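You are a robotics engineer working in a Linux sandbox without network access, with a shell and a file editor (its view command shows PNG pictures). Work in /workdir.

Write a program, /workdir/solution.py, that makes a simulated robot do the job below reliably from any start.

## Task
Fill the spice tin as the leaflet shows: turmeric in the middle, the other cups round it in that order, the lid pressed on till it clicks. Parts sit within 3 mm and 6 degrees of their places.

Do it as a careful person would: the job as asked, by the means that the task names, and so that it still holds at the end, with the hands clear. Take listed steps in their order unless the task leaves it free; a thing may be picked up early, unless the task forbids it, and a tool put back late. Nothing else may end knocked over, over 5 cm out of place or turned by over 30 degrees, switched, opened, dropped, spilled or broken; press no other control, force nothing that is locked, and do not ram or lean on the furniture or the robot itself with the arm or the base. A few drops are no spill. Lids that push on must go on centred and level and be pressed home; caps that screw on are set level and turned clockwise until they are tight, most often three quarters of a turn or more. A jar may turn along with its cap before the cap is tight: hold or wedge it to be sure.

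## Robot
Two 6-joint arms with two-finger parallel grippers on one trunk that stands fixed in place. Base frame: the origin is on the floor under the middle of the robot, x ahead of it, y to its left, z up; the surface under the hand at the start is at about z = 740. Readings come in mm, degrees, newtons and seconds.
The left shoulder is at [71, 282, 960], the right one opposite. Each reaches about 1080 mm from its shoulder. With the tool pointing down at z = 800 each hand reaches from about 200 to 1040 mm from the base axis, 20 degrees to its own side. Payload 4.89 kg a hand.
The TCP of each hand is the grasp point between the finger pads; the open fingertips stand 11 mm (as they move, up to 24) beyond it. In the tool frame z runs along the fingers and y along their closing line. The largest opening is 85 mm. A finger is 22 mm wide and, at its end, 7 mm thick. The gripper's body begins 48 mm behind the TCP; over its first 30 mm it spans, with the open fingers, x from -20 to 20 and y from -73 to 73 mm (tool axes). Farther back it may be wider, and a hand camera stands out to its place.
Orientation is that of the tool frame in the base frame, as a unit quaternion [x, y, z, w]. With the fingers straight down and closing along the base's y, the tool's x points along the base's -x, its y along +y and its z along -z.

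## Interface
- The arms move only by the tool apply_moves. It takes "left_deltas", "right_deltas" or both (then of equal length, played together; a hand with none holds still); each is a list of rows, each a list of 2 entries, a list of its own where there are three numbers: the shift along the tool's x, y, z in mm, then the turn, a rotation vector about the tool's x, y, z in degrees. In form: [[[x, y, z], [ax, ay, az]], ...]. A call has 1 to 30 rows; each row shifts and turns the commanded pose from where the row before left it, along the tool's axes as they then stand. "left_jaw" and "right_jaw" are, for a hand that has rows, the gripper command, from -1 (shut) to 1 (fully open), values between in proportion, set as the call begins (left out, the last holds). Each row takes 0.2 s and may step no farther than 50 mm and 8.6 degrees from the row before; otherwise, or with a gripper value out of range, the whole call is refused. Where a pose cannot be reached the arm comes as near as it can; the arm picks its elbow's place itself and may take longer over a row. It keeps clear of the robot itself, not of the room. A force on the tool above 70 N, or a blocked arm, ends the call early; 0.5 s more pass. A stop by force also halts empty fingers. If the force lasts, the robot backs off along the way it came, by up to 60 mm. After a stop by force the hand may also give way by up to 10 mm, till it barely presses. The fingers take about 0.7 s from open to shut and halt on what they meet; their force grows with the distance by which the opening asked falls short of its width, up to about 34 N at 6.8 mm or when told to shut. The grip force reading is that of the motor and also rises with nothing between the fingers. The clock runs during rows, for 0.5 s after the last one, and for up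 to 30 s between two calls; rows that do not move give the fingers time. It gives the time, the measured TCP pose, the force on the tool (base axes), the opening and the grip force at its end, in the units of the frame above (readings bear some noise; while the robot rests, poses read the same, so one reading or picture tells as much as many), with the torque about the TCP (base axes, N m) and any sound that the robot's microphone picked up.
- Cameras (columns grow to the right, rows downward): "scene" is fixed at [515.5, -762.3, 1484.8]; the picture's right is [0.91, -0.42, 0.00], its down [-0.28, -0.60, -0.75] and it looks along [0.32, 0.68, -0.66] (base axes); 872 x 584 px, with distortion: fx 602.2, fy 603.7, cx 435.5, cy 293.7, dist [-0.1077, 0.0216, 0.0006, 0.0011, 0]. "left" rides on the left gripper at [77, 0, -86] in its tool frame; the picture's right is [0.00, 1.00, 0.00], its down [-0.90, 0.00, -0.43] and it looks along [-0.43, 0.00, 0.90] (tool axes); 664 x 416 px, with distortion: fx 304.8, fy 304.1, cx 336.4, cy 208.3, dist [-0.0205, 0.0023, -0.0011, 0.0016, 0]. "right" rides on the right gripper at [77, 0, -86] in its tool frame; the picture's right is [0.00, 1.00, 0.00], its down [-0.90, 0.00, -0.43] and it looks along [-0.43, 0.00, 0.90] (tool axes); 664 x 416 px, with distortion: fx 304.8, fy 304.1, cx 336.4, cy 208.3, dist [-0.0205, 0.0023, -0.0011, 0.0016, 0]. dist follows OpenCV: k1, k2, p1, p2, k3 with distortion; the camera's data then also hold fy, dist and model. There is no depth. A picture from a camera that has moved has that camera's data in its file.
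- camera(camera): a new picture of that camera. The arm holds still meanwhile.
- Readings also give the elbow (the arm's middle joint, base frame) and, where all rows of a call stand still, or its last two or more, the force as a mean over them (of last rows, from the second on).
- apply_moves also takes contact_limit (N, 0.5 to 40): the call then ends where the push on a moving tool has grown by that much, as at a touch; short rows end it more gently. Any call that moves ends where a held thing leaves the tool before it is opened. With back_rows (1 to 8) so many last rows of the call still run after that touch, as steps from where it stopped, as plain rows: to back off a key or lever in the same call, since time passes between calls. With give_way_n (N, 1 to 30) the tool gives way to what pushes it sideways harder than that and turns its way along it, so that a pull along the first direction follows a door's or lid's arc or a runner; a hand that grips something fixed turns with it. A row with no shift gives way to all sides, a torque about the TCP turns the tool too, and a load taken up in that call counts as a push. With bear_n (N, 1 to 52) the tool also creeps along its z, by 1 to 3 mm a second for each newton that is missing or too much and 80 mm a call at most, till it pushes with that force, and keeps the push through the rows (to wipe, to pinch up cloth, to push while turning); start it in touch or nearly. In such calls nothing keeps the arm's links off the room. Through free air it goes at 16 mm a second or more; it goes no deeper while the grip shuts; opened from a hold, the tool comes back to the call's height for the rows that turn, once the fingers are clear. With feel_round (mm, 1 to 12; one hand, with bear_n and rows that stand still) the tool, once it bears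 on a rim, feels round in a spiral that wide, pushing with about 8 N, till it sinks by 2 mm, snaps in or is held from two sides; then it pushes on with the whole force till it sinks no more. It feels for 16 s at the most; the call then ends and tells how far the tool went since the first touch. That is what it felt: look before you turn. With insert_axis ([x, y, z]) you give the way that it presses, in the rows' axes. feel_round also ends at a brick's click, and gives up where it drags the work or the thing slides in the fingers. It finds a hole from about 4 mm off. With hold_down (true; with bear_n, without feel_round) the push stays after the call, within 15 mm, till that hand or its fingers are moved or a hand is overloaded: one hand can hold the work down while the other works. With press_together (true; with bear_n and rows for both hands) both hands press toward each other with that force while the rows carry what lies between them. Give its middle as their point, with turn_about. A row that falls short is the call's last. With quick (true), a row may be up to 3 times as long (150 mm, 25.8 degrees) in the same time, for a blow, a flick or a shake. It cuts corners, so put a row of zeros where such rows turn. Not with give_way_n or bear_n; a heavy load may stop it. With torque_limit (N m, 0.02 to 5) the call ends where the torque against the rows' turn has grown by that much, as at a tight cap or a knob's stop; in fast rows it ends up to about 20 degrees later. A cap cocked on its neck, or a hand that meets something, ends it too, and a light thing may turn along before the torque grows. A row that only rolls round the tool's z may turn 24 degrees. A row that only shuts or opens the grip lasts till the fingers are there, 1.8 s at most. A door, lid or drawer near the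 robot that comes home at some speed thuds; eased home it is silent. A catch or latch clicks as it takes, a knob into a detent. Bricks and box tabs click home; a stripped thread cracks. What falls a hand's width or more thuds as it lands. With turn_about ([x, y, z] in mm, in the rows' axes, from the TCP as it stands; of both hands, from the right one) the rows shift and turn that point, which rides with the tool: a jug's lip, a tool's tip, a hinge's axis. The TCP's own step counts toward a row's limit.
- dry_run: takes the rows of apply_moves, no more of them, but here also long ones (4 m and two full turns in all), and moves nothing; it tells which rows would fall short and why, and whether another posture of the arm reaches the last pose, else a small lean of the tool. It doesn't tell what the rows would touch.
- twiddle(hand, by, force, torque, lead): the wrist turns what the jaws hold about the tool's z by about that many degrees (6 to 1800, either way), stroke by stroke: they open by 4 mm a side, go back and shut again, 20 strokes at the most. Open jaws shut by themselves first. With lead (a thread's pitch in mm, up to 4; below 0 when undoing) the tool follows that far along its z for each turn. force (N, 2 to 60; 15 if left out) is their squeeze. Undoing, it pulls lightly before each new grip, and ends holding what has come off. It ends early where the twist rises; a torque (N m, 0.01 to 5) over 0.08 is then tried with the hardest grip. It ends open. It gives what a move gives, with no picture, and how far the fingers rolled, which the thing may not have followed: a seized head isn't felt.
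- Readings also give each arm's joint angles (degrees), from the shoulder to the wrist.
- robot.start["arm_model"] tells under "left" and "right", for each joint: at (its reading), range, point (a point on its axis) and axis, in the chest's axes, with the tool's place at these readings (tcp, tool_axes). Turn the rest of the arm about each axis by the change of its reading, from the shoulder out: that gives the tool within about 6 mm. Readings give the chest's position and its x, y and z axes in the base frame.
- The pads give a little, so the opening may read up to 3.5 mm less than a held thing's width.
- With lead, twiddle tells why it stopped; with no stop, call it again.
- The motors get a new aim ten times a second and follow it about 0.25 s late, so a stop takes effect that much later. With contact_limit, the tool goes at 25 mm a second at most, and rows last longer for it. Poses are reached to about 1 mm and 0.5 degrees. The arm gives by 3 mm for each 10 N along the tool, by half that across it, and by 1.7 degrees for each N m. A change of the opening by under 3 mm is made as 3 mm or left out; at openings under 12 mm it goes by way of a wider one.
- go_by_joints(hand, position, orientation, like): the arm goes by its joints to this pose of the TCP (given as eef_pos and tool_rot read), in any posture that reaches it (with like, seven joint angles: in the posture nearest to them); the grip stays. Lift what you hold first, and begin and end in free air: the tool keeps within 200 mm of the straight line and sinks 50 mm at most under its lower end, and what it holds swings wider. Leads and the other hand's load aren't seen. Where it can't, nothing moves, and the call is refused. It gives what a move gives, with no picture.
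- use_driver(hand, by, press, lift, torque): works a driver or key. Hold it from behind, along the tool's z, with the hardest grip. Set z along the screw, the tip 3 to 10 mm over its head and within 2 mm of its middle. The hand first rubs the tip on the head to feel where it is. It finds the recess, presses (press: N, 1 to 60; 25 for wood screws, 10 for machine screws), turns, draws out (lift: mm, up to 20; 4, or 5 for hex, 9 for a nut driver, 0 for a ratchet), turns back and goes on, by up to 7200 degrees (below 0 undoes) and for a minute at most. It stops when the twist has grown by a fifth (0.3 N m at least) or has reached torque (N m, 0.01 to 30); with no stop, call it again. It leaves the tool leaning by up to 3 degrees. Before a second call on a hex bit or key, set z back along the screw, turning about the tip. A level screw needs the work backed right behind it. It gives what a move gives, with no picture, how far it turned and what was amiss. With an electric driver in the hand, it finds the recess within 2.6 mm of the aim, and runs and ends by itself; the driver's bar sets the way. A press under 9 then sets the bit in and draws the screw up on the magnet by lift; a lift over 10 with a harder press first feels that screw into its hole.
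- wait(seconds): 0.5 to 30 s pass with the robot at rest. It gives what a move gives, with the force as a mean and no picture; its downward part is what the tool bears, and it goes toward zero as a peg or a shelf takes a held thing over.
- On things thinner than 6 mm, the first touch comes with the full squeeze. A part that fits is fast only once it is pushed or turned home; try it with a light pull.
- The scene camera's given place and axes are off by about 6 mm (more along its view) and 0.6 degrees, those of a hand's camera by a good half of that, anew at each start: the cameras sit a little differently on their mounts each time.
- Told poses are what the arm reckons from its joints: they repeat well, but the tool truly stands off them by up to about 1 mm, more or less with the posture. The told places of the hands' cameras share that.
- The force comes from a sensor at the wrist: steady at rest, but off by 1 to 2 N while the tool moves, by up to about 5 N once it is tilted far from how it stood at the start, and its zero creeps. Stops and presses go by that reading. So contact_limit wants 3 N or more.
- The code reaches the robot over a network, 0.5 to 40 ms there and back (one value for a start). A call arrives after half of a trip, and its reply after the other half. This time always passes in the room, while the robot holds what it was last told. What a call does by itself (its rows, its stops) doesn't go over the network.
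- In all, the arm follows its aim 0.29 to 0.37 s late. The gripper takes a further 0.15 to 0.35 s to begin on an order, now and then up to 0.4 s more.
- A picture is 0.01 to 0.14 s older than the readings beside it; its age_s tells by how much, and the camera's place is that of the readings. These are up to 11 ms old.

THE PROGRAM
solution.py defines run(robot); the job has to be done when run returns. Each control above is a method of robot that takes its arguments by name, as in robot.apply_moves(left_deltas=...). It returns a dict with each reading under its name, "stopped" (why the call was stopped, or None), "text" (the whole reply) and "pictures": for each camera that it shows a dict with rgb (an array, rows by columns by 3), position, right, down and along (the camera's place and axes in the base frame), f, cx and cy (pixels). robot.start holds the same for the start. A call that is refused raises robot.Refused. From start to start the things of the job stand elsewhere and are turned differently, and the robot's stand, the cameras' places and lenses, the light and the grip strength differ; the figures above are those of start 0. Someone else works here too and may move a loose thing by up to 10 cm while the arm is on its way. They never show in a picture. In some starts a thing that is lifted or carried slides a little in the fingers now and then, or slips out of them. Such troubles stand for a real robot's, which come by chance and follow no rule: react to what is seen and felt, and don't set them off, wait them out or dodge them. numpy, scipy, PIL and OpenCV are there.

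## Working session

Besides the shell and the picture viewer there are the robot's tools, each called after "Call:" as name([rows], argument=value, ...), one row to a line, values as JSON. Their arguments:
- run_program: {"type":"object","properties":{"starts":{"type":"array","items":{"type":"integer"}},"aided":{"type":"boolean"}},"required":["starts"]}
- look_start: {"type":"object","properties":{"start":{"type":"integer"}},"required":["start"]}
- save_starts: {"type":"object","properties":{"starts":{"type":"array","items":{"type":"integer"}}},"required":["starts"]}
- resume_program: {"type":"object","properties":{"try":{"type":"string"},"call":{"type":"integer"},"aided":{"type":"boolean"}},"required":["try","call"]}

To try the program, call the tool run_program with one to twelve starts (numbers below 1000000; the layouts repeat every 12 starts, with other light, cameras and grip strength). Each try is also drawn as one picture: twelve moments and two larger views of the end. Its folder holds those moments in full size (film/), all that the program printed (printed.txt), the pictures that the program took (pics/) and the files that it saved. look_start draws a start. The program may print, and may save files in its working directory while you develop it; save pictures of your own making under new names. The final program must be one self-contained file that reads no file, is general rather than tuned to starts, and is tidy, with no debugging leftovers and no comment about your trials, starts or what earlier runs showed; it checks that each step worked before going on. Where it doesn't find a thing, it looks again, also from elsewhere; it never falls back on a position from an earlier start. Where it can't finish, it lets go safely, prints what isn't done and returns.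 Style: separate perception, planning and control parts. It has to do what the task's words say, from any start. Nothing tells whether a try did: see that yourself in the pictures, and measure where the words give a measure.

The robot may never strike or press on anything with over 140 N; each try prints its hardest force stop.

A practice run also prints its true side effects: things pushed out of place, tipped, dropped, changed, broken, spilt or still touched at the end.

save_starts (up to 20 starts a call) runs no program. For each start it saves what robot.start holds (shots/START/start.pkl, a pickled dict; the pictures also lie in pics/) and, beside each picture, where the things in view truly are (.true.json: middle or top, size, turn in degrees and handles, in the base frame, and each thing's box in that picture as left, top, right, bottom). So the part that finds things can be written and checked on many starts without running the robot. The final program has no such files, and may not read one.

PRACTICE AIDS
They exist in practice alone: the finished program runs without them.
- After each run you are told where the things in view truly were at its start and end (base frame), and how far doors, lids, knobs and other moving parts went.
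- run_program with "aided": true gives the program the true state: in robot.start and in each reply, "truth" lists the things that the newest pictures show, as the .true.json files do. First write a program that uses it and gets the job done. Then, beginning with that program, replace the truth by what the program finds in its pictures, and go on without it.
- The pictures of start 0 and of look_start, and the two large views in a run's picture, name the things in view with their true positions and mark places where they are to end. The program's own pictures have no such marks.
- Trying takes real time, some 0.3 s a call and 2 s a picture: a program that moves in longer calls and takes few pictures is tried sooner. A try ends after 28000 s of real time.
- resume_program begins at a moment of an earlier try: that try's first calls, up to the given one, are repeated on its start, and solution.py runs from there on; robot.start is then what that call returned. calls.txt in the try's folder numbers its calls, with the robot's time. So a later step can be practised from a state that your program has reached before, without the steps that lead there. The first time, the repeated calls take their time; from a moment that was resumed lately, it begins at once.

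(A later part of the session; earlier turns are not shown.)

View /workdir/tmp/leaf.png

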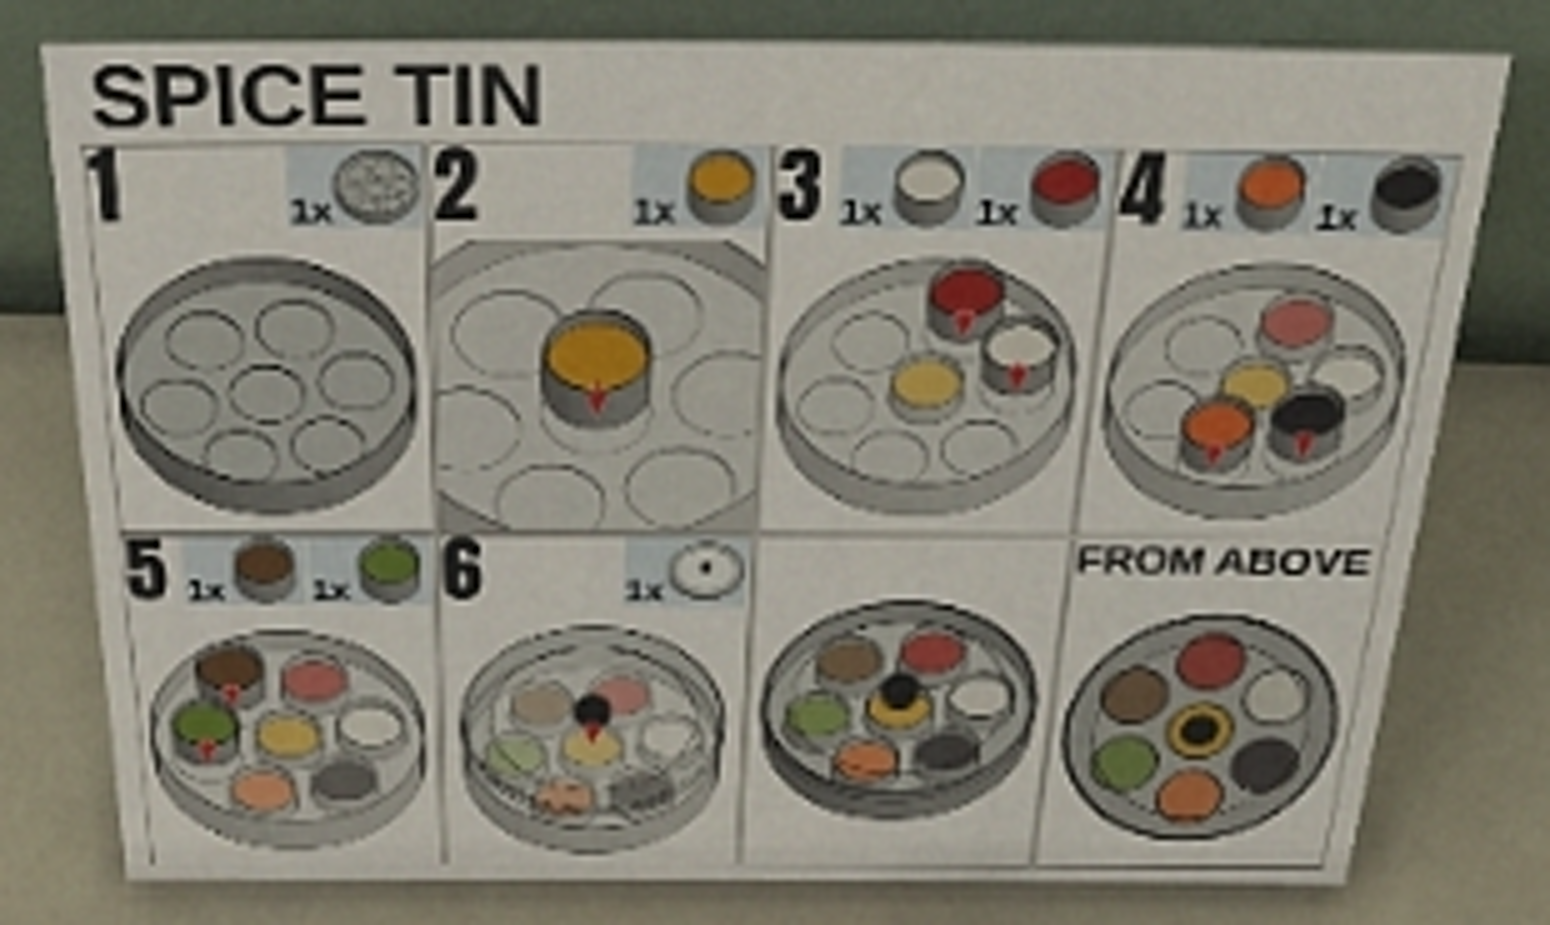

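Call:
look_start(start=2)

```text
time_s: 0.0
left_eef_pos: [626.7, 357.9, 1000.0]
left_tool_rot: [0.0, 1.0, -0.001, 0.0]
left_wrist_force: [0.0, 0.0, 0.0]
left_moment: [0.0, 0.0, 0.0]
left_grip_width: 85.2
left_grasp_force: 0.1
left_joint angles: [-7.4, 11.7, 0.0, 98.4, 110.0, 89.9, -7.3]
left_elbow: [146.0, 423.9, 1376.0]
right_eef_pos: [518.2, -215.3, 1061.6]
right_tool_rot: [0.0, 1.0, 0.0, 0.001]
right_wrist_force: [0.0, 0.0, 0.0]
right_moment: [0.0, 0.0, 0.0]
right_grip_width: 85.2
right_grasp_force: 0.0
right_joint angles: [8.6, -0.1, 0.0, 102.0, 102.1, 90.0, 8.6]
right_elbow: [57.9, -412.9, 1385.2]
chest position: [0.0, -0.1, 960.0]
chest axes: [[1.0, 0.0, 0.0], [0.0, 1.0, 0.0], [0.0, 0.0, 1.0]]
pictures: runs/002_start2/pics/000_scene.png, runs/002_start2/pics/000_right.png, runs/002_start2/pics/000_left.png
```

View /workdir/runs/002_start2/pics/000_scene.png

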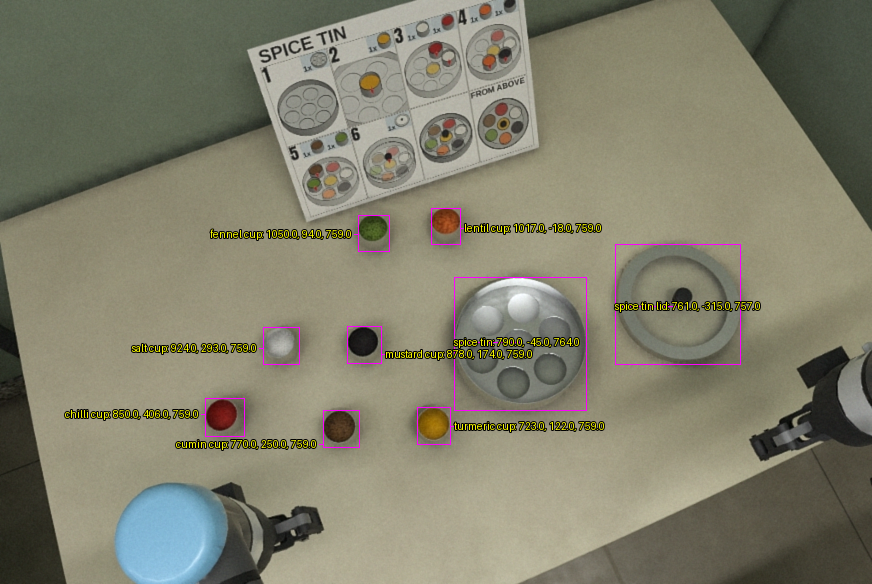

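```bash
cd /workdir; cat > tmp/cam.py <<'EOF'
import numpy as np, cv2, pickle, json
def R_of(p): return np.array([p['right'],p['down'],p['along']],float)
def proj(p,P):
    P=np.atleast_2d(np.asarray(P,float))
    q=(P-np.asarray(p['position']))@R_of(p).T
    x=q[:,0]/q[:,2]; y=q[:,1]/q[:,2]
    k1,k2,p1,p2,k3=p['dist']
    r2=x*x+y*y; g=1+k1*r2+k2*r2**2+k3*r2**3
    xd=x*g+2*p1*x*y+p2*(r2+2*x*x); yd=y*g+p1*(r2+2*y*y)+2*p2*x*y
    return np.stack([p['f']*xd+p['cx'],p['fy']*yd+p['cy']],1)
def ortho(p,c,z,half,res):
    n=int(2*half/res)
    a=(np.arange(n)-n/2+0.5)*res
    X=c[0]-a[:,None]+0*a[None,:]; Y=c[1]-a[None,:]+0*a[:,None]
    uv=proj(p,np.stack([X.ravel(),Y.ravel(),np.full(n*n,z)],1)).astype(np.float32)
    return cv2.remap(p['rgb'],uv[:,0].reshape(n,n),uv[:,1].reshape(n,n),cv2.INTER_CUBIC)
def truth(i):
    T={}
    for c in ['scene','left','right']:
        for t in json.load(open(f'/workdir/shots/{i}/pics/000_{c}.true.json'))['things']: T[t['name']]=t
    return T
def start(i): return pickle.load(open(f'/workdir/shots/{i}/start.pkl','rb'))
EOF
python3 -c "
import sys; sys.path.insert(0,'tmp')
from cam import *
ims=[]
for i in range(12):
    s=start(i);T=truth(i)
    im=ortho(s['pictures']['scene'],T['spice tin']['centre'],765,120,0.6)[:,:,::-1].copy()
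    cv2.putText(im,f\"{i} {T['spice tin']['yaw']}\",(5,20),0,0.7,(0,255,255),2)
    ims.append(im)
cv2.imwrite('tmp/tins.png',np.vstack([np.hstack(ims[k*4:k*4+4]) for k in range(3)]))
"
```

```text
(no output)
```

View /workdir/tmp/tins.png

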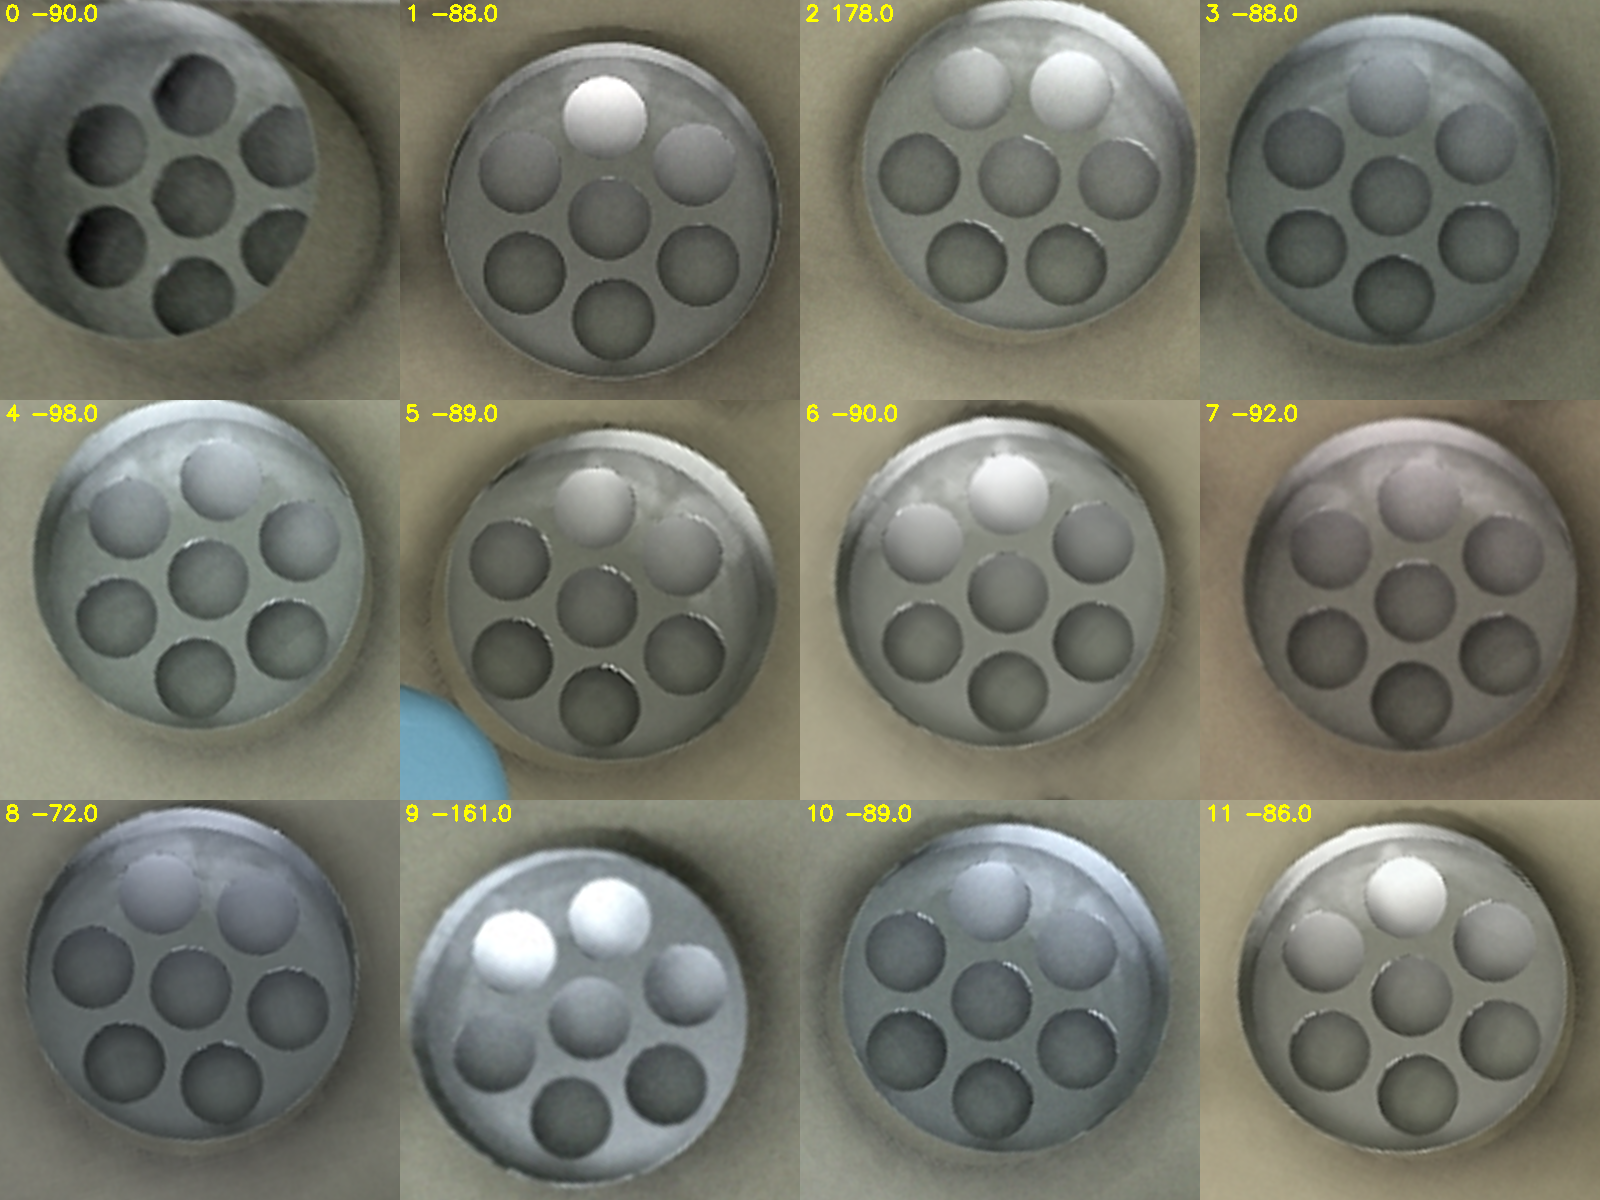

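```bash
cd /workdir; mkdir -p exp; cat > exp/base.py <<'EOF'
import numpy as np, cv2, pickle, time
from scipy.spatial.transform import Rotation as Rot
np.set_printoptions(precision=2,suppress=True,linewidth=160)
def toolR(head,tilt,flip=False):
    R=Rot.from_euler('z',head,degrees=True).as_matrix()@Rot.from_euler('y',-tilt,degrees=True).as_matrix()@np.diag([-1.,1,-1])
    return R@np.diag([-1.,-1,1]) if flip else R
class X:
    def __init__(s,robot):
        s.r=robot; s.last=robot.start; s.n=0; s.log=[]
    def pose(s,h):
        return np.array(s.last[h+'_eef_pos'],float),Rot.from_quat(s.last[h+'_tool_rot']).as_matrix()
    def rows(s,p0,R0,p1,R1,step=45,turn=8):
        w=Rot.from_matrix(R0.T@R1).as_rotvec()
        n=int(max(1,np.ceil(np.linalg.norm(p1-p0)/step),np.ceil(np.degrees(np.linalg.norm(w))/turn)))
        out=[]
        for i in range(n):
            R=R0@Rot.from_rotvec(w*i/n).as_matrix()
            out.append([(R.T@(p1-p0)/n).tolist(),np.degrees(w/n).tolist()])
        return out
    def go(s,h,p,R=None,width=None,step=45,turn=8,still=0,**kw):
        p0,R0=s.pose(h); p=np.array(p,float)
        if R is None: R=R0
        rows=s.rows(p0,R0,p,R,step,turn)+[[[0,0,0],[0,0,0]]]*still
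        if width is not None: kw[h+'_jaw']=float(np.clip(width/42.5-1,-1,1))
        for i in range(0,len(rows),30):
            s.last=s.r.apply_moves(**{h+'_deltas':rows[i:i+30]},**kw)
            if s.last['stopped']: break
        s.show(h,p,R)
        return s.last
    def show(s,h,p=None,R=None):
        q,Q=s.pose(h); L=s.last
        e='' if p is None else f"err {q-p} {np.degrees(Rot.from_matrix(Q@R.T).as_rotvec())}"
        print(f"t={L['time_s']} {h} {q} {e} F={L[h+'_wrist_force']} M={L[h+'_moment']} w={L[h+'_grip_width']} gf={L[h+'_grasp_force']} j={L.get(h+'_joint angles')} stop={L['stopped']} snd={[ (k,v) for k,v in L.items() if 'sound' in k or 'heard' in k]}")
    def pic(s,c,name):
        r=s.r.camera(camera=c)
        s.log.append((name,c,r['pictures'][c],{k:v for k,v in s.last.items() if k not in('pictures','arm_model')},r.get('truth')))
        pickle.dump(s.log,open('log.pkl','wb'))
        return r
EOF
cat > exp/e1.py <<'EOF'
def run(robot):
    x=X(robot)
    print(robot.start.keys()); print(robot.start['truth'])
    D=toolR(0,0)
    r=x.go('left',[691,251,950],D)
    print(r.keys()); print(r['text']); print(r['pictures'].keys())
    r=x.pic('left','cup950'); print(r.keys()); print(r['text'])
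    x.go('left',[691,251,830],D); x.pic('left','cup830')
    x.go('left',[691,251,800],D); x.pic('left','cup800')
    x.go('left',[691,251,900],D)
    x.go('left',[801,5,900],D); x.pic('left','tin900')
    x.go('left',[801,5,830],D); x.pic('left','tin830');x.pic('scene','sc')
    x.go('left',[780,5,900],toolR(0,-25)); x.pic('left','tin_top')
    x.go('left',[720,5,850],toolR(0,20)); x.pic('left','tin_low');x.pic('scene','sc')
    x.go('left',[650,100,900],D)
    for w in (85,60,48,30,20,0):
        x.go('left',[650,100,772],D,width=w,still=3)
        x.go('left',[650,100,740],D,step=2,contact_limit=4)
        print(x.last['text'] if w==85 else '')
        x.last=robot.wait(seconds=0.5); x.show('left')
        x.go('left',[650,100,780],D)
    x.go('left',[600,350,1000],D,width=85)
    x.go('right',[907,-331,900],D); x.pic('right','lid900')
    x.go('right',[907,-331,810],D); x.pic('right','lid810')
    x.go('right',[830,-331,850],toolR(0,25)); x.pic('right','lid_low'); x.pic('scene','sc')
    x.go('right',[700,-250,950],D)
    p0,R0=x.pose('right')
    for tgt,R in (([1008,-78,780],toolR(20,0)),([1008,-78,780],toolR(20,30)),([1008,-78,780],toolR(20,40))):
        r=robot.dry_run(right_deltas=x.rows(p0,R0,np.array(tgt,float),R,400,90)); print(r.keys(),r['text'])
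EOF
cat exp/base.py exp/e1.py > solution.py
```

```text
(no output)
```

Call:
run_program(starts=[1], aided=true)

```text
start 1: the program ran to its end; ended at 55 s after 54 calls; force stops 0; side effects: none; picture: runs/003_start1/film.png
truly, at the start (base frame, mm): spice tin middle [801.0, 5.0, 764.0], turned -88.0 degrees; turmeric cup middle [691.0, 251.0, 759.0], turned -127.0 degrees; chilli cup middle [1008.0, -78.0, 759.0], turned -99.0 degrees; salt cup middle [792.0, 313.0, 759.0], turned 48.0 degrees; mustard cup middle [954.0, 308.0, 759.0], turned 172.0 degrees; lentil cup middle [950.0, 117.0, 759.0], turned -64.0 degrees; fennel cup middle [849.0, 400.0, 759.0], turned -162.0 degrees; cumin cup middle [775.0, 157.0, 759.0], turned 166.0 degrees; spice tin lid middle [907.0, -331.0, 757.0], turned -75.0 degrees
truly, at the end (base frame, mm): spice tin middle [801.0, 5.0, 764.0], turned -88.0 degrees; turmeric cup middle [691.0, 251.0, 759.0], turned -127.0 degrees; chilli cup middle [1008.0, -78.0, 759.0], turned -99.0 degrees; salt cup middle [792.0, 313.0, 759.0], turned 48.0 degrees; mustard cup middle [954.0, 308.0, 759.0], turned 172.0 degrees; lentil cup middle [950.0, 117.0, 759.0], turned -64.0 degrees; fennel cup middle [849.0, 400.0, 759.0], turned -162.0 degrees; cumin cup middle [775.0, 157.0, 759.0], turned 166.0 degrees; spice tin lid middle [907.0, -331.0, 757.0], turned -75.0 degrees
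1] stop=None snd=[]
t=40.5 left [649.6 100.2 780.2] err [-0.4  0.2  0.2] [-0.11 -0.34  0.  ] F=[-0.1, 0.4, -0.1] M=[-0.06, -0.02, -0.01] w=20.3 gf=0.0 j=[17.0, 39.3, 0.0, 93.7, 133.3, 90.0, 17.0] stop=None snd=[]
t=42.0 left [650.5  99.7 771.7] err [ 0.5 -0.3 -0.3] [-0.11  0.23  0.  ] F=[-0.8, -0.1, -0.4] M=[0.01, -0.12, 0.01] w=0.0 gf=29.5 j=[16.9, 40.3, 0.0, 93.3, 133.4, 89.8, 16.9] stop=None snd=[]
t=43.9 left [650.5  99.8 763.4] err [ 0.5 -0.2 23.4] [-0.11  0.23  0.  ] F=[-0.4, 0.1, 0.0] M=[-0.01, -0.05, 0.02] w=0.0 gf=29.4 j=[16.9, 41.1, 0.0, 93.4, 134.3, 89.8, 16.9] stop=stopped in row 7 (left hand): the force on the tool changed by as much as was asked; the commanded pose now lies on the row's line, as far along as the tool got snd=[]

t=44.9 left [650.5  99.8 763.4]  F=[0.2, -0.1, -0.2] M=[0.01, 0.03, 0.01] w=0.0 gf=30.3 j=[16.9, 41.1, 0.0, 93.4, 134.3, 89.8, 16.9] stop=None snd=[]
t=45.8 left [649.8  99.9 779.6] err [-0.2 -0.1 -0.4] [-0.23  0.23  0.  ] F=[-0.1, 0.2, 0.0] M=[-0.02, -0.02, -0.02] w=0.0 gf=29.2 j=[16.9, 39.5, 0.0, 93.3, 132.6, 89.8, 16.9] stop=None snd=[]
t=48.2 left [ 598.1  348.9 1001.7] err [-1.9 -1.1  1.7] [ 0.46 -0.34  0.  ] F=[-0.3, -0.5, -0.1] M=[0.07, -0.05, -0.01] w=85.0 gf=0.1 j=[-6.6, 7.8, 0.0, 102.9, 111.1, 90.4, -6.6] stop=None snd=[]
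t=50.8 right [ 907.2 -331.3  900.2] err [ 0.2 -0.3  0.2] [0.   0.11 0.  ] F=[-0.4, -0.6, -0.1] M=[0.08, -0.07, -0.02] w=85.0 gf=0.1 j=[-3.1, 56.2, 0.0, 41.7, 97.8, 90.0, -3.1] stop=None snd=[]
t=52.1 right [ 907.1 -330.2  809.3] err [ 0.1  0.8 -0.7] [0. 0. 0.] F=[-0.3, 0.0, -0.2] M=[0.02, -0.05, 0.01] w=85.0 gf=0.0 j=[-3.0, 60.0, 0.0, 48.0, 108.0, 90.0, -3.0] stop=None snd=[]
t=53.5 right [ 829.8 -331.5  850.1] err [-0.2 -0.5  0.1] [ 0.22 -0.18  0.05] F=[0.4, -0.8, 1.1] M=[0.06, 0.1, 0.09] w=85.0 gf=0.2 j=[-4.0, 40.1, 0.0, 91.1, 156.4, 88.1, -3.5] stop=None snd=[]
t=55.3 right [ 700.1 -249.4  950. ] err [0.1 0.6 0. ] [-0.11 -0.23  0.11] F=[0.0, 0.0, 0.0] M=[0.01, 0.01, 0.01] w=85.0 gf=0.1 j=[3.3, 25.9, 0.0, 86.6, 112.7, 90.1, 3.2] stop=None snd=[]
dict_keys(['stopped', 'text', 'right hand would fall short', 'truth', 'pictures']) right hand would fall short: row 1 (row 1: joint 3 at its end (1 is at the shoulder); short by 99.0 mm and 4.0 degrees; no clear posture reaches the last pose from here)
dict_keys(['stopped', 'text', 'every row is in reach', 'truth', 'pictures']) every row is in reach
dict_keys(['stopped', 'text', 'every row is in reach', 'truth', 'pictures']) every row is in reach
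```

```bash
cd /workdir; ls runs/003_start1 runs/003_start1/pics; cut -c1-230 runs/003_start1/printed.txt | grep -v "^\[{" | head -120; head -20 runs/003_start1/calls.txt | cut -c1-200
```

```text
runs/003_start1:
calls.txt
film
film.png
log.pkl
pics
printed.txt
solution.py

runs/003_start1/pics:
000_left.json
000_left.png
000_right.json
000_right.png
000_scene.json
000_scene.png
002_left.json
002_left.png
004_left.json
004_left.png
006_left.json
006_left.png
010_left.json
010_left.png
012_left.json
012_left.png
013_scene.json
013_scene.png
015_left.json
015_left.png
017_left.json
017_left.png
018_scene.json
018_scene.png
053_right.json
053_right.png
055_right.json
055_right.png
057_right.json
057_right.png
058_scene.json
058_scene.png
dict_keys(['stopped', 'text', 'time_s', 'left_eef_pos', 'left_tool_rot', 'left_wrist_force', 'left_moment', 'left_grip_width', 'left_grasp_force', 'left_joint angles', 'left_elbow', 'right_eef_pos', 'right_tool_rot', 'right_wrist_
t=1.1 left [691.1 251.  950.2] err [0.1 0.  0.2] [0.11 0.11 0.11] F=[-0.6, -0.1, -0.2] M=[0.0, -0.09, 0.01] w=85.0 gf=0.0 j=[3.2, 24.9, 0.0, 88.0, 112.8, 90.0, 3.3] stop=None snd=[]
dict_keys(['stopped', 'text', 'time_s', 'left_eef_pos', 'left_tool_rot', 'left_wrist_force', 'left_moment', 'left_grip_width', 'left_grasp_force', 'left_joint angles', 'left_elbow', 'right_eef_pos', 'right_tool_rot', 'right_wrist_
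time_s: 1.1
left_eef_pos: [691.1, 251.0, 950.2]
left_tool_rot: [-0.001, 1.0, 0.001, -0.001]
left_wrist_force: [-0.6, -0.1, -0.2]
left_moment: [0.0, -0.09, 0.01]
left_grip_width: 85.0
left_grasp_force: 0.0
left_joint angles: [3.2, 24.9, 0.0, 88.0, 112.8, 90.0, 3.3]
left_elbow: [238.0, 403.0, 1345.2]
right_eef_pos: [542.2, -143.0, 1076.2]
right_tool_rot: [0.0, 1.0, 0.0, 0.001]
right_wrist_force: [0.1, 0.2, -0.1]
right_moment: [-0.03, 0.02, -0.02]
right_grip_width: 85.0
right_grasp_force: 0.0
right_joint angles: [16.0, 7.1, 0.0, 92.2, 99.4, 90.0, 16.0]
right_elbow: [108.9, -399.1, 1382.0]
left joints allow a turn about the tool's z of: [170.0, -170.0]
chest position: [-0.1, 0.0, 960.1]
chest axes: [[1.0, 0.0, 0.0], [0.0, 1.0, 0.0001], [0.0, -0.0001, 1.0]]
dict_keys([])
dict_keys(['stopped', 'text', 'taken', 'truth', 'pictures'])
taken
t=2.4 left [691.2 251.1 829.8] err [ 0.2  0.1 -0.2] [0.   0.23 0.11] F=[0.1, -0.2, 0.0] M=[0.02, 0.01, 0.0] w=85.0 gf=0.0 j=[3.1, 33.2, 0.0, 95.2, 128.3, 90.0, 3.2] stop=None snd=[]
t=3.2 left [691.3 250.8 799.9] err [ 0.3 -0.2 -0.1] [ 0.   -0.46 -0.46] F=[-0.3, -0.2, -0.6] M=[0.03, -0.05, 0.01] w=85.0 gf=0.1 j=[3.2, 35.7, 0.0, 96.5, 132.6, 90.0, 2.8] stop=None snd=[]
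t=4.5 left [691.3 251.  899.9] err [ 0.3  0.  -0.1] [ 0.   -0.11  0.23] F=[0.5, 0.2, -0.6] M=[-0.02, 0.08, -0.01] w=85.0 gf=0.0 j=[3.1, 27.8, 0.0, 91.9, 119.8, 90.0, 3.3] stop=None snd=[]
t=6.4 left [799.9   4.7 899.7] err [-1.1 -0.3 -0.3] [0.   0.34 0.23] F=[0.0, -0.9, 0.5] M=[0.11, 0.0, 0.0] w=85.0 gf=0.1 j=[20.2, 55.6, 0.0, 42.8, 98.2, 89.9, 20.3] stop=None snd=[]
t=7.4 left [802.1   5.  831.1] err [1.1 0.  1.1] [-0.11 -0.11 -0.34] F=[0.7, 0.6, 0.2] M=[-0.08, 0.09, 0.02] w=85.0 gf=0.1 j=[20.1, 58.6, 0.0, 47.5, 106.2, 89.9, 19.9] stop=None snd=[]
t=8.9 left [784.8   5.6 882.1] err [  4.8   0.6 -17.9] [-0.27 -6.7  -0.17] F=[-0.3, 0.4, -0.5] M=[-0.06, 0.0, 0.02] w=85.0 gf=0.1 j=[18.7, 74.6, 0.0, 5.3, 62.6, 84.0, 17.6] stop=None snd=[]
t=10.8 left [719.2   5.5 850.5] err [-0.8  0.5  0.5] [-0.02  0.19  0.11] F=[0.4, -1.3, -0.6] M=[0.19, 0.02, 0.06] w=85.0 gf=0.1 j=[24.8, 42.0, 0.0, 83.6, 143.7, 98.2, 23.6] stop=None snd=[]
t=12.1 left [649.7  98.7 900.2] err [-0.3 -1.3  0.2] [ 0.   -0.34  0.  ] F=[0.6, -0.3, -1.4] M=[0.06, 0.08, 0.0] w=85.0 gf=0.1 j=[17.1, 30.0, 0.0, 88.5, 118.7, 90.1, 17.1] stop=None snd=[]
t=13.9 left [649.4 100.4 771.6] err [-0.6  0.4 -0.4] [0.11 0.34 0.  ] F=[0.2, -0.5, 0.1] M=[0.07, 0.01, 0.0] w=85.0 gf=0.1 j=[17.0, 40.2, 0.0, 93.4, 133.3, 90.1, 16.9] stop=None snd=[]
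t=17.1 left [649.7 100.1 750.3] err [-0.3  0.1 10.3] [0.11 0.34 0.  ] F=[-0.2, -0.3, 1.6] M=[0.02, -0.01, 0.0] w=85.0 gf=0.3 j=[16.9, 42.3, 0.0, 93.7, 135.7, 90.0, 16.9] stop=stopped in row 13 (left hand): the force on the tool ch
time_s: 17.1
left_eef_pos: [649.7, 100.1, 750.3]
left_tool_rot: [0.0, 1.0, 0.001, -0.003]
left_wrist_force: [-0.2, -0.3, 1.6]
left_moment: [0.02, -0.01, 0.0]
left_grip_width: 85.0
left_grasp_force: 0.3
left_joint angles: [16.9, 42.3, 0.0, 93.7, 135.7, 90.0, 16.9]
left_elbow: [331.1, 329.8, 1274.0]
right_eef_pos: [542.2, -143.0, 1076.2]
right_tool_rot: [0.0, 1.0, 0.0, 0.001]
right_wrist_force: [0.1, -0.1, -0.1]
right_moment: [0.02, 0.02, -0.01]
right_grip_width: 85.0
right_grasp_force: 0.0
right_joint angles: [15.9, 7.1, 0.0, 92.2, 99.4, 90.0, 16.0]
right_elbow: [108.9, -399.1, 1382.0]
left joints allow a turn about the tool's z of: [190.0, -150.0]
chest position: [-0.1, 0.1, 960.1]
chest axes: [[1.0, 0.0, 0.0], [0.0, 1.0, 0.0], [0.0, 0.0, 1.0]]
stopped in row 13 (left hand): the force on the tool changed by as much as was asked; the commanded pose now lies on the row's line, as far along as the tool got
t=18.1 left [649.6 100.1 750.3]  F=[0.3, -0.3, 1.0] M=[0.03, -0.01, 0.01] w=85.0 gf=0.3 j=[17.0, 42.3, 0.0, 93.6, 135.6, 90.0, 17.0] stop=None snd=[]
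t=18.9 left [649.5 100.4 779.4] err [-0.5  0.4 -0.6] [ 0.11 -0.34  0.  ] F=[0.4, -0.5, -0.3] M=[0.06, 0.05, -0.01] w=85.0 gf=0.1 j=[17.0, 39.4, 0.0, 93.6, 133.2, 90.2, 17.0] stop=None snd=[]
t=20.4 left [650.6 100.5 772.2] err [0.6 0.5 0.2] [-0.34  0.23  0.  ] F=[0.2, 0.4, -0.3] M=[-0.05, 0.03, 0.01] w=60.5 gf=0.2 j=[16.8, 40.2, 0.0, 93.4, 133.4, 89.7, 16.8] stop=None snd=[]
t=22.9 left [650.5 100.3 758.3] err [ 0.5  0.3 18.3] [-0.23  0.23  0.  ] F=[0.3, -0.1, 0.7] M=[0.05, 0.0, 0.0] w=60.5 gf=0.1 j=[16.8, 41.5, 0.0, 93.6, 134.9, 89.8, 16.8] stop=stopped in row 10 (left hand): the force on the tool ch

t=23.9 left [650.5 100.3 758.4]  F=[0.2, 0.0, 0.5] M=[0.03, 0.01, 0.0] w=60.5 gf=0.3 j=[16.8, 41.5, 0.0, 93.6, 135.0, 89.7, 16.8] stop=None snd=[]
t=24.9 left [649.3  99.9 780. ] err [-0.7 -0.1  0. ] [ 0.34 -0.34  0.  ] F=[-0.2, 0.1, -0.7] M=[-0.02, -0.03, 0.0] w=60.5 gf=0.2 j=[17.1, 39.4, 0.0, 93.5, 133.1, 90.3, 17.1] stop=None snd=[]
t=26.3 left [650.6  99.4 771.7] err [ 0.6 -0.6 -0.3] [-0.23  0.23  0.  ] F=[-0.7, 0.5, 0.1] M=[-0.07, -0.11, 0.01] w=48.3 gf=0.0 j=[16.9, 40.3, 0.0, 93.3, 133.4, 89.7, 16.9] stop=None snd=[]
t=28.4 left [650.5  99.5 760.7] err [ 0.5 -0.5 20.7] [-0.23  0.23  0.  ] F=[0.3, -0.5, 0.3] M=[0.07, 0.03, -0.02] w=48.3 gf=0.6 j=[16.9, 41.3, 0.0, 93.4, 134.6, 89.8, 16.9] stop=stopped in row 8 (left hand): the force on the tool 

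t=29.4 left [650.5  99.5 760.7]  F=[0.1, -0.3, 0.2] M=[0.05, 0.0, -0.01] w=48.3 gf=0.1 j=[16.9, 41.3, 0.0, 93.5, 134.6, 89.7, 16.9] stop=None snd=[]
t=30.2 left [649.5 100.5 779.7] err [-0.5  0.5 -0.3] [ 0.34 -0.34  0.  ] F=[0.2, 0.0, -0.5] M=[0.0, 0.02, -0.01] w=48.3 gf=0.1 j=[17.1, 39.4, 0.0, 93.5, 133.1, 90.4, 17.1] stop=None snd=[]
t=31.7 left [650.3  99.7 772.5] err [ 0.3 -0.3  0.5] [-0.23  0.23  0.  ] F=[0.1, -0.1, -1.1] M=[0.02, 0.01, 0.01] w=30.4 gf=0.0 j=[16.9, 40.2, 0.0, 93.3, 133.4, 89.7, 16.9] stop=None snd=[]
t=33.6 left [650.8  99.5 763. ] err [ 0.8 -0.5 23. ] [-0.23  0.23  0.  ] F=[0.1, -0.1, 0.5] M=[0.01, 0.02, 0.01] w=30.4 gf=0.1 j=[16.9, 41.1, 0.0, 93.4, 134.4, 89.8, 16.9] stop=stopped in row 7 (left hand): the force on the tool c

t=34.6 left [650.8  99.5 763. ]  F=[0.1, 0.1, 0.3] M=[-0.01, 0.02, 0.01] w=30.4 gf=0.0 j=[16.9, 41.1, 0.0, 93.4, 134.4, 89.7, 16.9] stop=None snd=[]
t=35.5 left [649.7 100.2 780. ] err [-0.3  0.2  0. ] [-0.23 -0.34  0.  ] F=[-0.1, 0.3, -0.2] M=[-0.05, -0.01, -0.02] w=30.4 gf=0.1 j=[16.9, 39.3, 0.0, 93.7, 133.3, 89.9, 16.9] stop=None snd=[]
t=36.9 left [649.4 100.1 771.9] err [-0.6  0.1 -0.1] [0.34 0.34 0.  ] F=[0.8, 0.4, 0.2] M=[-0.06, 0.09, 0.0] w=20.3 gf=0.0 j=[17.1, 40.2, 0.0, 93.2, 133.1, 90.3, 17.1] stop=None snd=[]
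t=38.7 left [649.8 100.1 763.7] err [-0.2  0.1 23.7] [0.34 0.34 0.  ] F=[-0.5, -0.2, 1.3] M=[0.03, -0.08, 0.0] w=20.3 gf=0.0 j=[17.1, 41.0, 0.0, 93.4, 134.1, 90.3, 17.1] stop=stopped in row 6 (left hand): the force on the tool cha

t=39.7 left [649.8 100.1 763.7]  F=[-0.3, 0.0, 0.6] M=[0.01, -0.05, 0.0] w=20.3 gf=0.1 j=[17.1, 41.0, 0.0, 93.4, 134.1, 90.3, 17.1] stop=None snd=[]
t=40.5 left [649.6 100.2 780.2] err [-0.4  0.2  0.2] [-0.11 -0.34  0.  ] F=[-0.1, 0.4, -0.1] M=[-0.06, -0.02, -0.01] w=20.3 gf=0.0 j=[17.0, 39.3, 0.0, 93.7, 133.3, 90.0, 17.0] stop=None snd=[]
t=42.0 left [650.5  99.7 771.7] err [ 0.5 -0.3 -0.3] [-0.11  0.23  0.  ] F=[-0.8, -0.1, -0.4] M=[0.01, -0.12, 0.01] w=0.0 gf=29.5 j=[16.9, 40.3, 0.0, 93.3, 133.4, 89.8, 16.9] stop=None snd=[]
t=43.9 left [650.5  99.8 763.4] err [ 0.5 -0.2 23.4] [-0.11  0.23  0.  ] F=[-0.4, 0.1, 0.0] M=[-0.01, -0.05, 0.02] w=0.0 gf=29.4 j=[16.9, 41.1, 0.0, 93.4, 134.3, 89.8, 16.9] stop=stopped in row 7 (left hand): the force on the tool

t=44.9 left [650.5  99.8 763.4]  F=[0.2, -0.1, -0.2] M=[0.01, 0.03, 0.01] w=0.0 gf=30.3 j=[16.9, 41.1, 0.0, 93.4, 134.3, 89.8, 16.9] stop=None snd=[]
t=45.8 left [649.8  99.9 779.6] err [-0.2 -0.1 -0.4] [-0.23  0.23  0.  ] F=[-0.1, 0.2, 0.0] M=[-0.02, -0.02, -0.02] w=0.0 gf=29.2 j=[16.9, 39.5, 0.0, 93.3, 132.6, 89.8, 16.9] stop=None snd=[]
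t=48.2 left [ 598.1  348.9 1001.7] err [-1.9 -1.1  1.7] [ 0.46 -0.34  0.  ] F=[-0.3, -0.5, -0.1] M=[0.07, -0.05, -0.01] w=85.0 gf=0.1 j=[-6.6, 7.8, 0.0, 102.9, 111.1, 90.4, -6.6] stop=None snd=[]
t=50.8 right [ 907.2 -331.3  900.2] err [ 0.2 -0.3  0.2] [0.   0.11 0.  ] F=[-0.4, -0.6, -0.1] M=[0.08, -0.07, -0.02] w=85.0 gf=0.1 j=[-3.1, 56.2, 0.0, 41.7, 97.8, 90.0, -3.1] stop=None snd=[]
t=52.1 right [ 907.1 -330.2  809.3] err [ 0.1  0.8 -0.7] [0. 0. 0.] F=[-0.3, 0.0, -0.2] M=[0.02, -0.05, 0.01] w=85.0 gf=0.0 j=[-3.0, 60.0, 0.0, 48.0, 108.0, 90.0, -3.0] stop=None snd=[]
t=53.5 right [ 829.8 -331.5  850.1] err [-0.2 -0.5  0.1] [ 0.22 -0.18  0.05] F=[0.4, -0.8, 1.1] M=[0.06, 0.1, 0.09] w=85.0 gf=0.2 j=[-4.0, 40.1, 0.0, 91.1, 156.4, 88.1, -3.5] stop=None snd=[]
t=55.3 right [ 700.1 -249.4  950. ] err [0.1 0.6 0. ] [-0.11 -0.23  0.11] F=[0.0, 0.0, 0.0] M=[0.01, 0.01, 0.01] w=85.0 gf=0.1 j=[3.3, 25.9, 0.0, 86.6, 112.7, 90.1, 3.2] stop=None snd=[]
dict_keys(['stopped', 'text', 'right hand would fall short', 'truth', 'pictures']) right hand would fall short: row 1 (row 1: joint 3 at its end (1 is at the shoulder); short by 99.0 mm and 4.0 degrees; no clear posture reaches th
dict_keys(['stopped', 'text', 'every row is in reach', 'truth', 'pictures']) every row is in reach
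dict_keys(['stopped', 'text', 'every row is in reach', 'truth', 'pictures']) every row is in reach
1 1.1 s apply_moves
2 1.1 s camera
3 2.4 s apply_moves
4 2.4 s camera
5 3.2 s apply_moves
6 3.3 s camera
7 4.5 s apply_moves
8 6.4 s apply_moves
9 6.4 s camera
10 7.4 s apply_moves
11 7.4 s camera
12 7.5 s camera
13 8.9 s apply_moves
14 8.9 s camera
15 10.8 s apply_moves
16 10.8 s camera
17 10.8 s camera
18 12.1 s apply_moves
19 13.9 s apply_moves
20 17.1 s apply_moves
```

```bash
cd /workdir; cat > tmp/mont.py <<'EOF'
import sys,pickle,cv2,numpy as np
def mont(ims,cols,path,labels=None):
    h=max(i.shape[0] for i in ims); w=max(i.shape[1] for i in ims)
    rows=(len(ims)+cols-1)//cols
    M=np.zeros((rows*h,cols*w,3),np.uint8)
    for k,i in enumerate(ims):
        i=i.copy()
        if labels: cv2.putText(i,str(labels[k]),(5,18),0,0.55,(0,255,255),1,cv2.LINE_AA)
        M[k//cols*h:k//cols*h+i.shape[0],k%cols*w:k%cols*w+i.shape[1]]=i
    cv2.imwrite(path,M)
EOF
python3 -c "
import sys; sys.path.insert(0,'tmp')
from mont import *
L=pickle.load(open('runs/003_start1/log.pkl','rb'))
H=[l for l in L if l[1]!='scene' and l[0]!='cup950']
mont([l[2]['rgb'][:,:,::-1] for l in H],3,'tmp/a.png',[l[0] for l in H])
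H=[l for l in L if l[1]=='scene']
mont([l[2]['rgb'][:,:,::-1] for l in H[1:]],2,'tmp/b.png')
print(L[1][4])
"
```

```text
[{'name': 'spice tin', 'centre': [801.0, 5.0, 764.0], 'size': [196.0, 196.0, 49.0], 'yaw': -88.0, 'tilt': 0, 'foot_top_z': [740.0, 789.0]}, {'name': 'turmeric cup', 'centre': [691.0, 251.0, 759.0], 'size': [48.0, 48.0, 38.0], 'yaw': -127.0, 'tilt': 0, 'foot_top_z': [740.0, 778.0]}, {'name': 'chilli cup', 'centre': [1008.0, -78.0, 759.0], 'size': [48.0, 48.0, 38.0], 'yaw': -99.0, 'tilt': 0, 'foot_top_z': [740.0, 778.0]}, {'name': 'salt cup', 'centre': [792.0, 313.0, 759.0], 'size': [48.0, 48.0, 38.0], 'yaw': 48.0, 'tilt': 0, 'foot_top_z': [740.0, 778.0]}, {'name': 'mustard cup', 'centre': [954.0, 308.0, 759.0], 'size': [48.0, 48.0, 38.0], 'yaw': 172.0, 'tilt': 0, 'foot_top_z': [740.0, 778.0]}, {'name': 'lentil cup', 'centre': [950.0, 117.0, 759.0], 'size': [48.0, 48.0, 38.0], 'yaw': -64.0, 'tilt': 0, 'foot_top_z': [740.0, 778.0]}, {'name': 'fennel cup', 'centre': [849.0, 400.0, 759.0], 'size': [48.0, 48.0, 38.0], 'yaw': -162.0, 'tilt': 0, 'foot_top_z': [740.0, 778.0]}, {'name': 'cumin cup', 'centre': [775.0, 157.0, 759.0], 'size': [48.0, 48.0, 38.0], 'yaw': 166.0, 'tilt': 0, 'foot_top_z': [740.0, 778.0]}, {'name': 'spice tin lid', 'centre': [907.0, -331.0, 757.0], 'size': [203.0, 203.0, 34.0], 'yaw': -75.0, 'tilt': 0, 'foot_top_z': [740.0, 774.0]}]
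```

View /workdir/tmp/a.png

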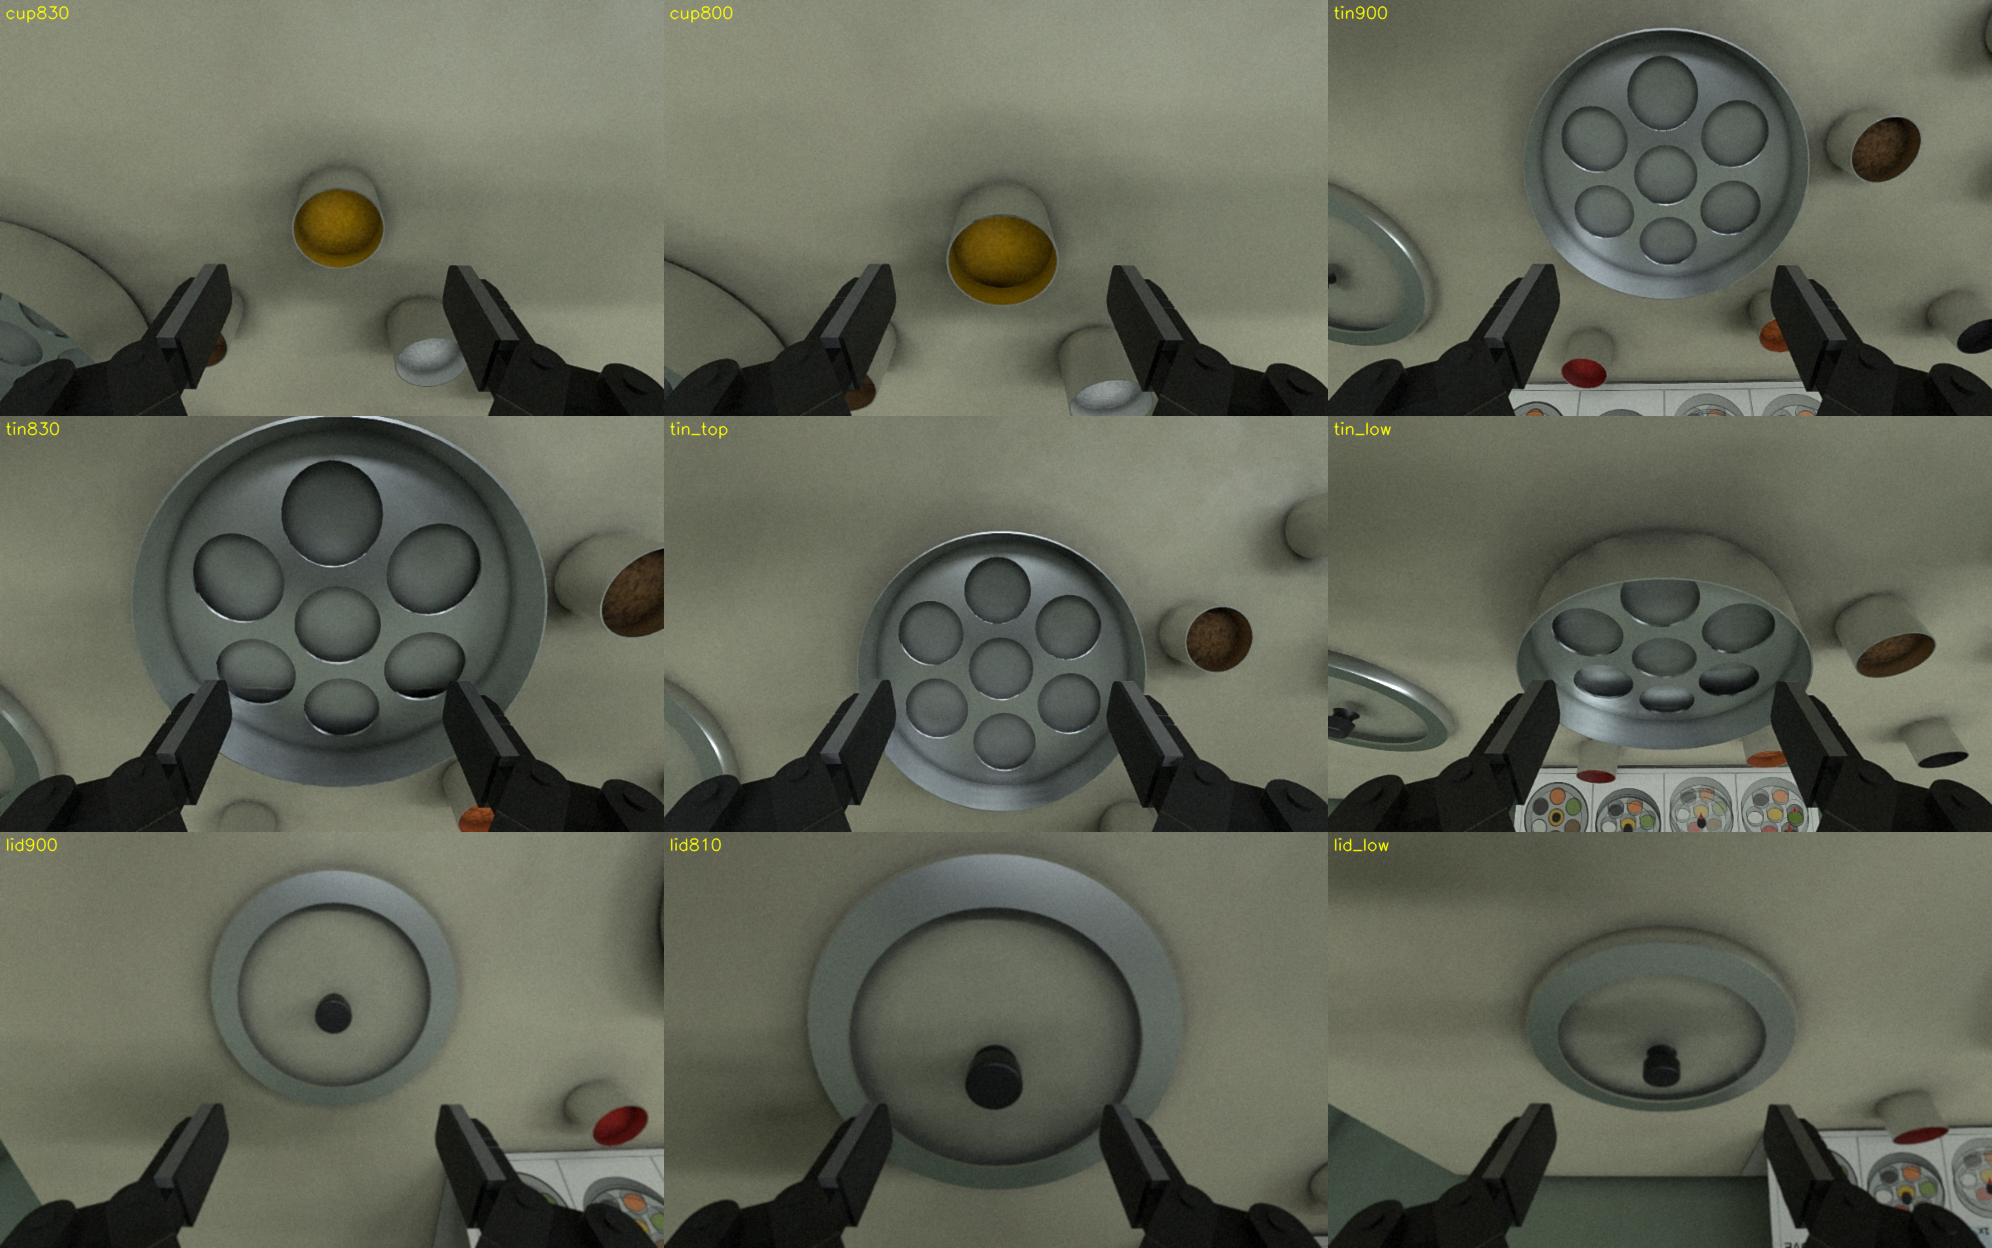

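```bash
cd /workdir; python3 -c "
import sys; sys.path.insert(0,'tmp')
from mont import *
L=pickle.load(open('runs/003_start1/log.pkl','rb'))
D={l[0]:l[2]['rgb'][:,:,::-1] for l in L}
def z(n,x,y,w,h,f): 
    return cv2.resize(np.clip(D[n][y:y+h,x:x+w]*1.5,0,255).astype(np.uint8),None,fx=f,fy=f,interpolation=cv2.INTER_CUBIC)
S=[l[2]['rgb'][:,:,::-1] for l in L if l[1]=='scene']
D['s1']=S[1];D['s2']=S[2]
mont([z('cup800',260,170,160,150,4),z('lid_low',270,190,128,120,5),z('tin_low',180,100,320,240,2),z('s1',250,250,320,300,2),z('s2',552,200,320,300,2),z('lid_low',170,80,320,240,2)],3,'tmp/a.png')
"
```

```text
(no output)
```

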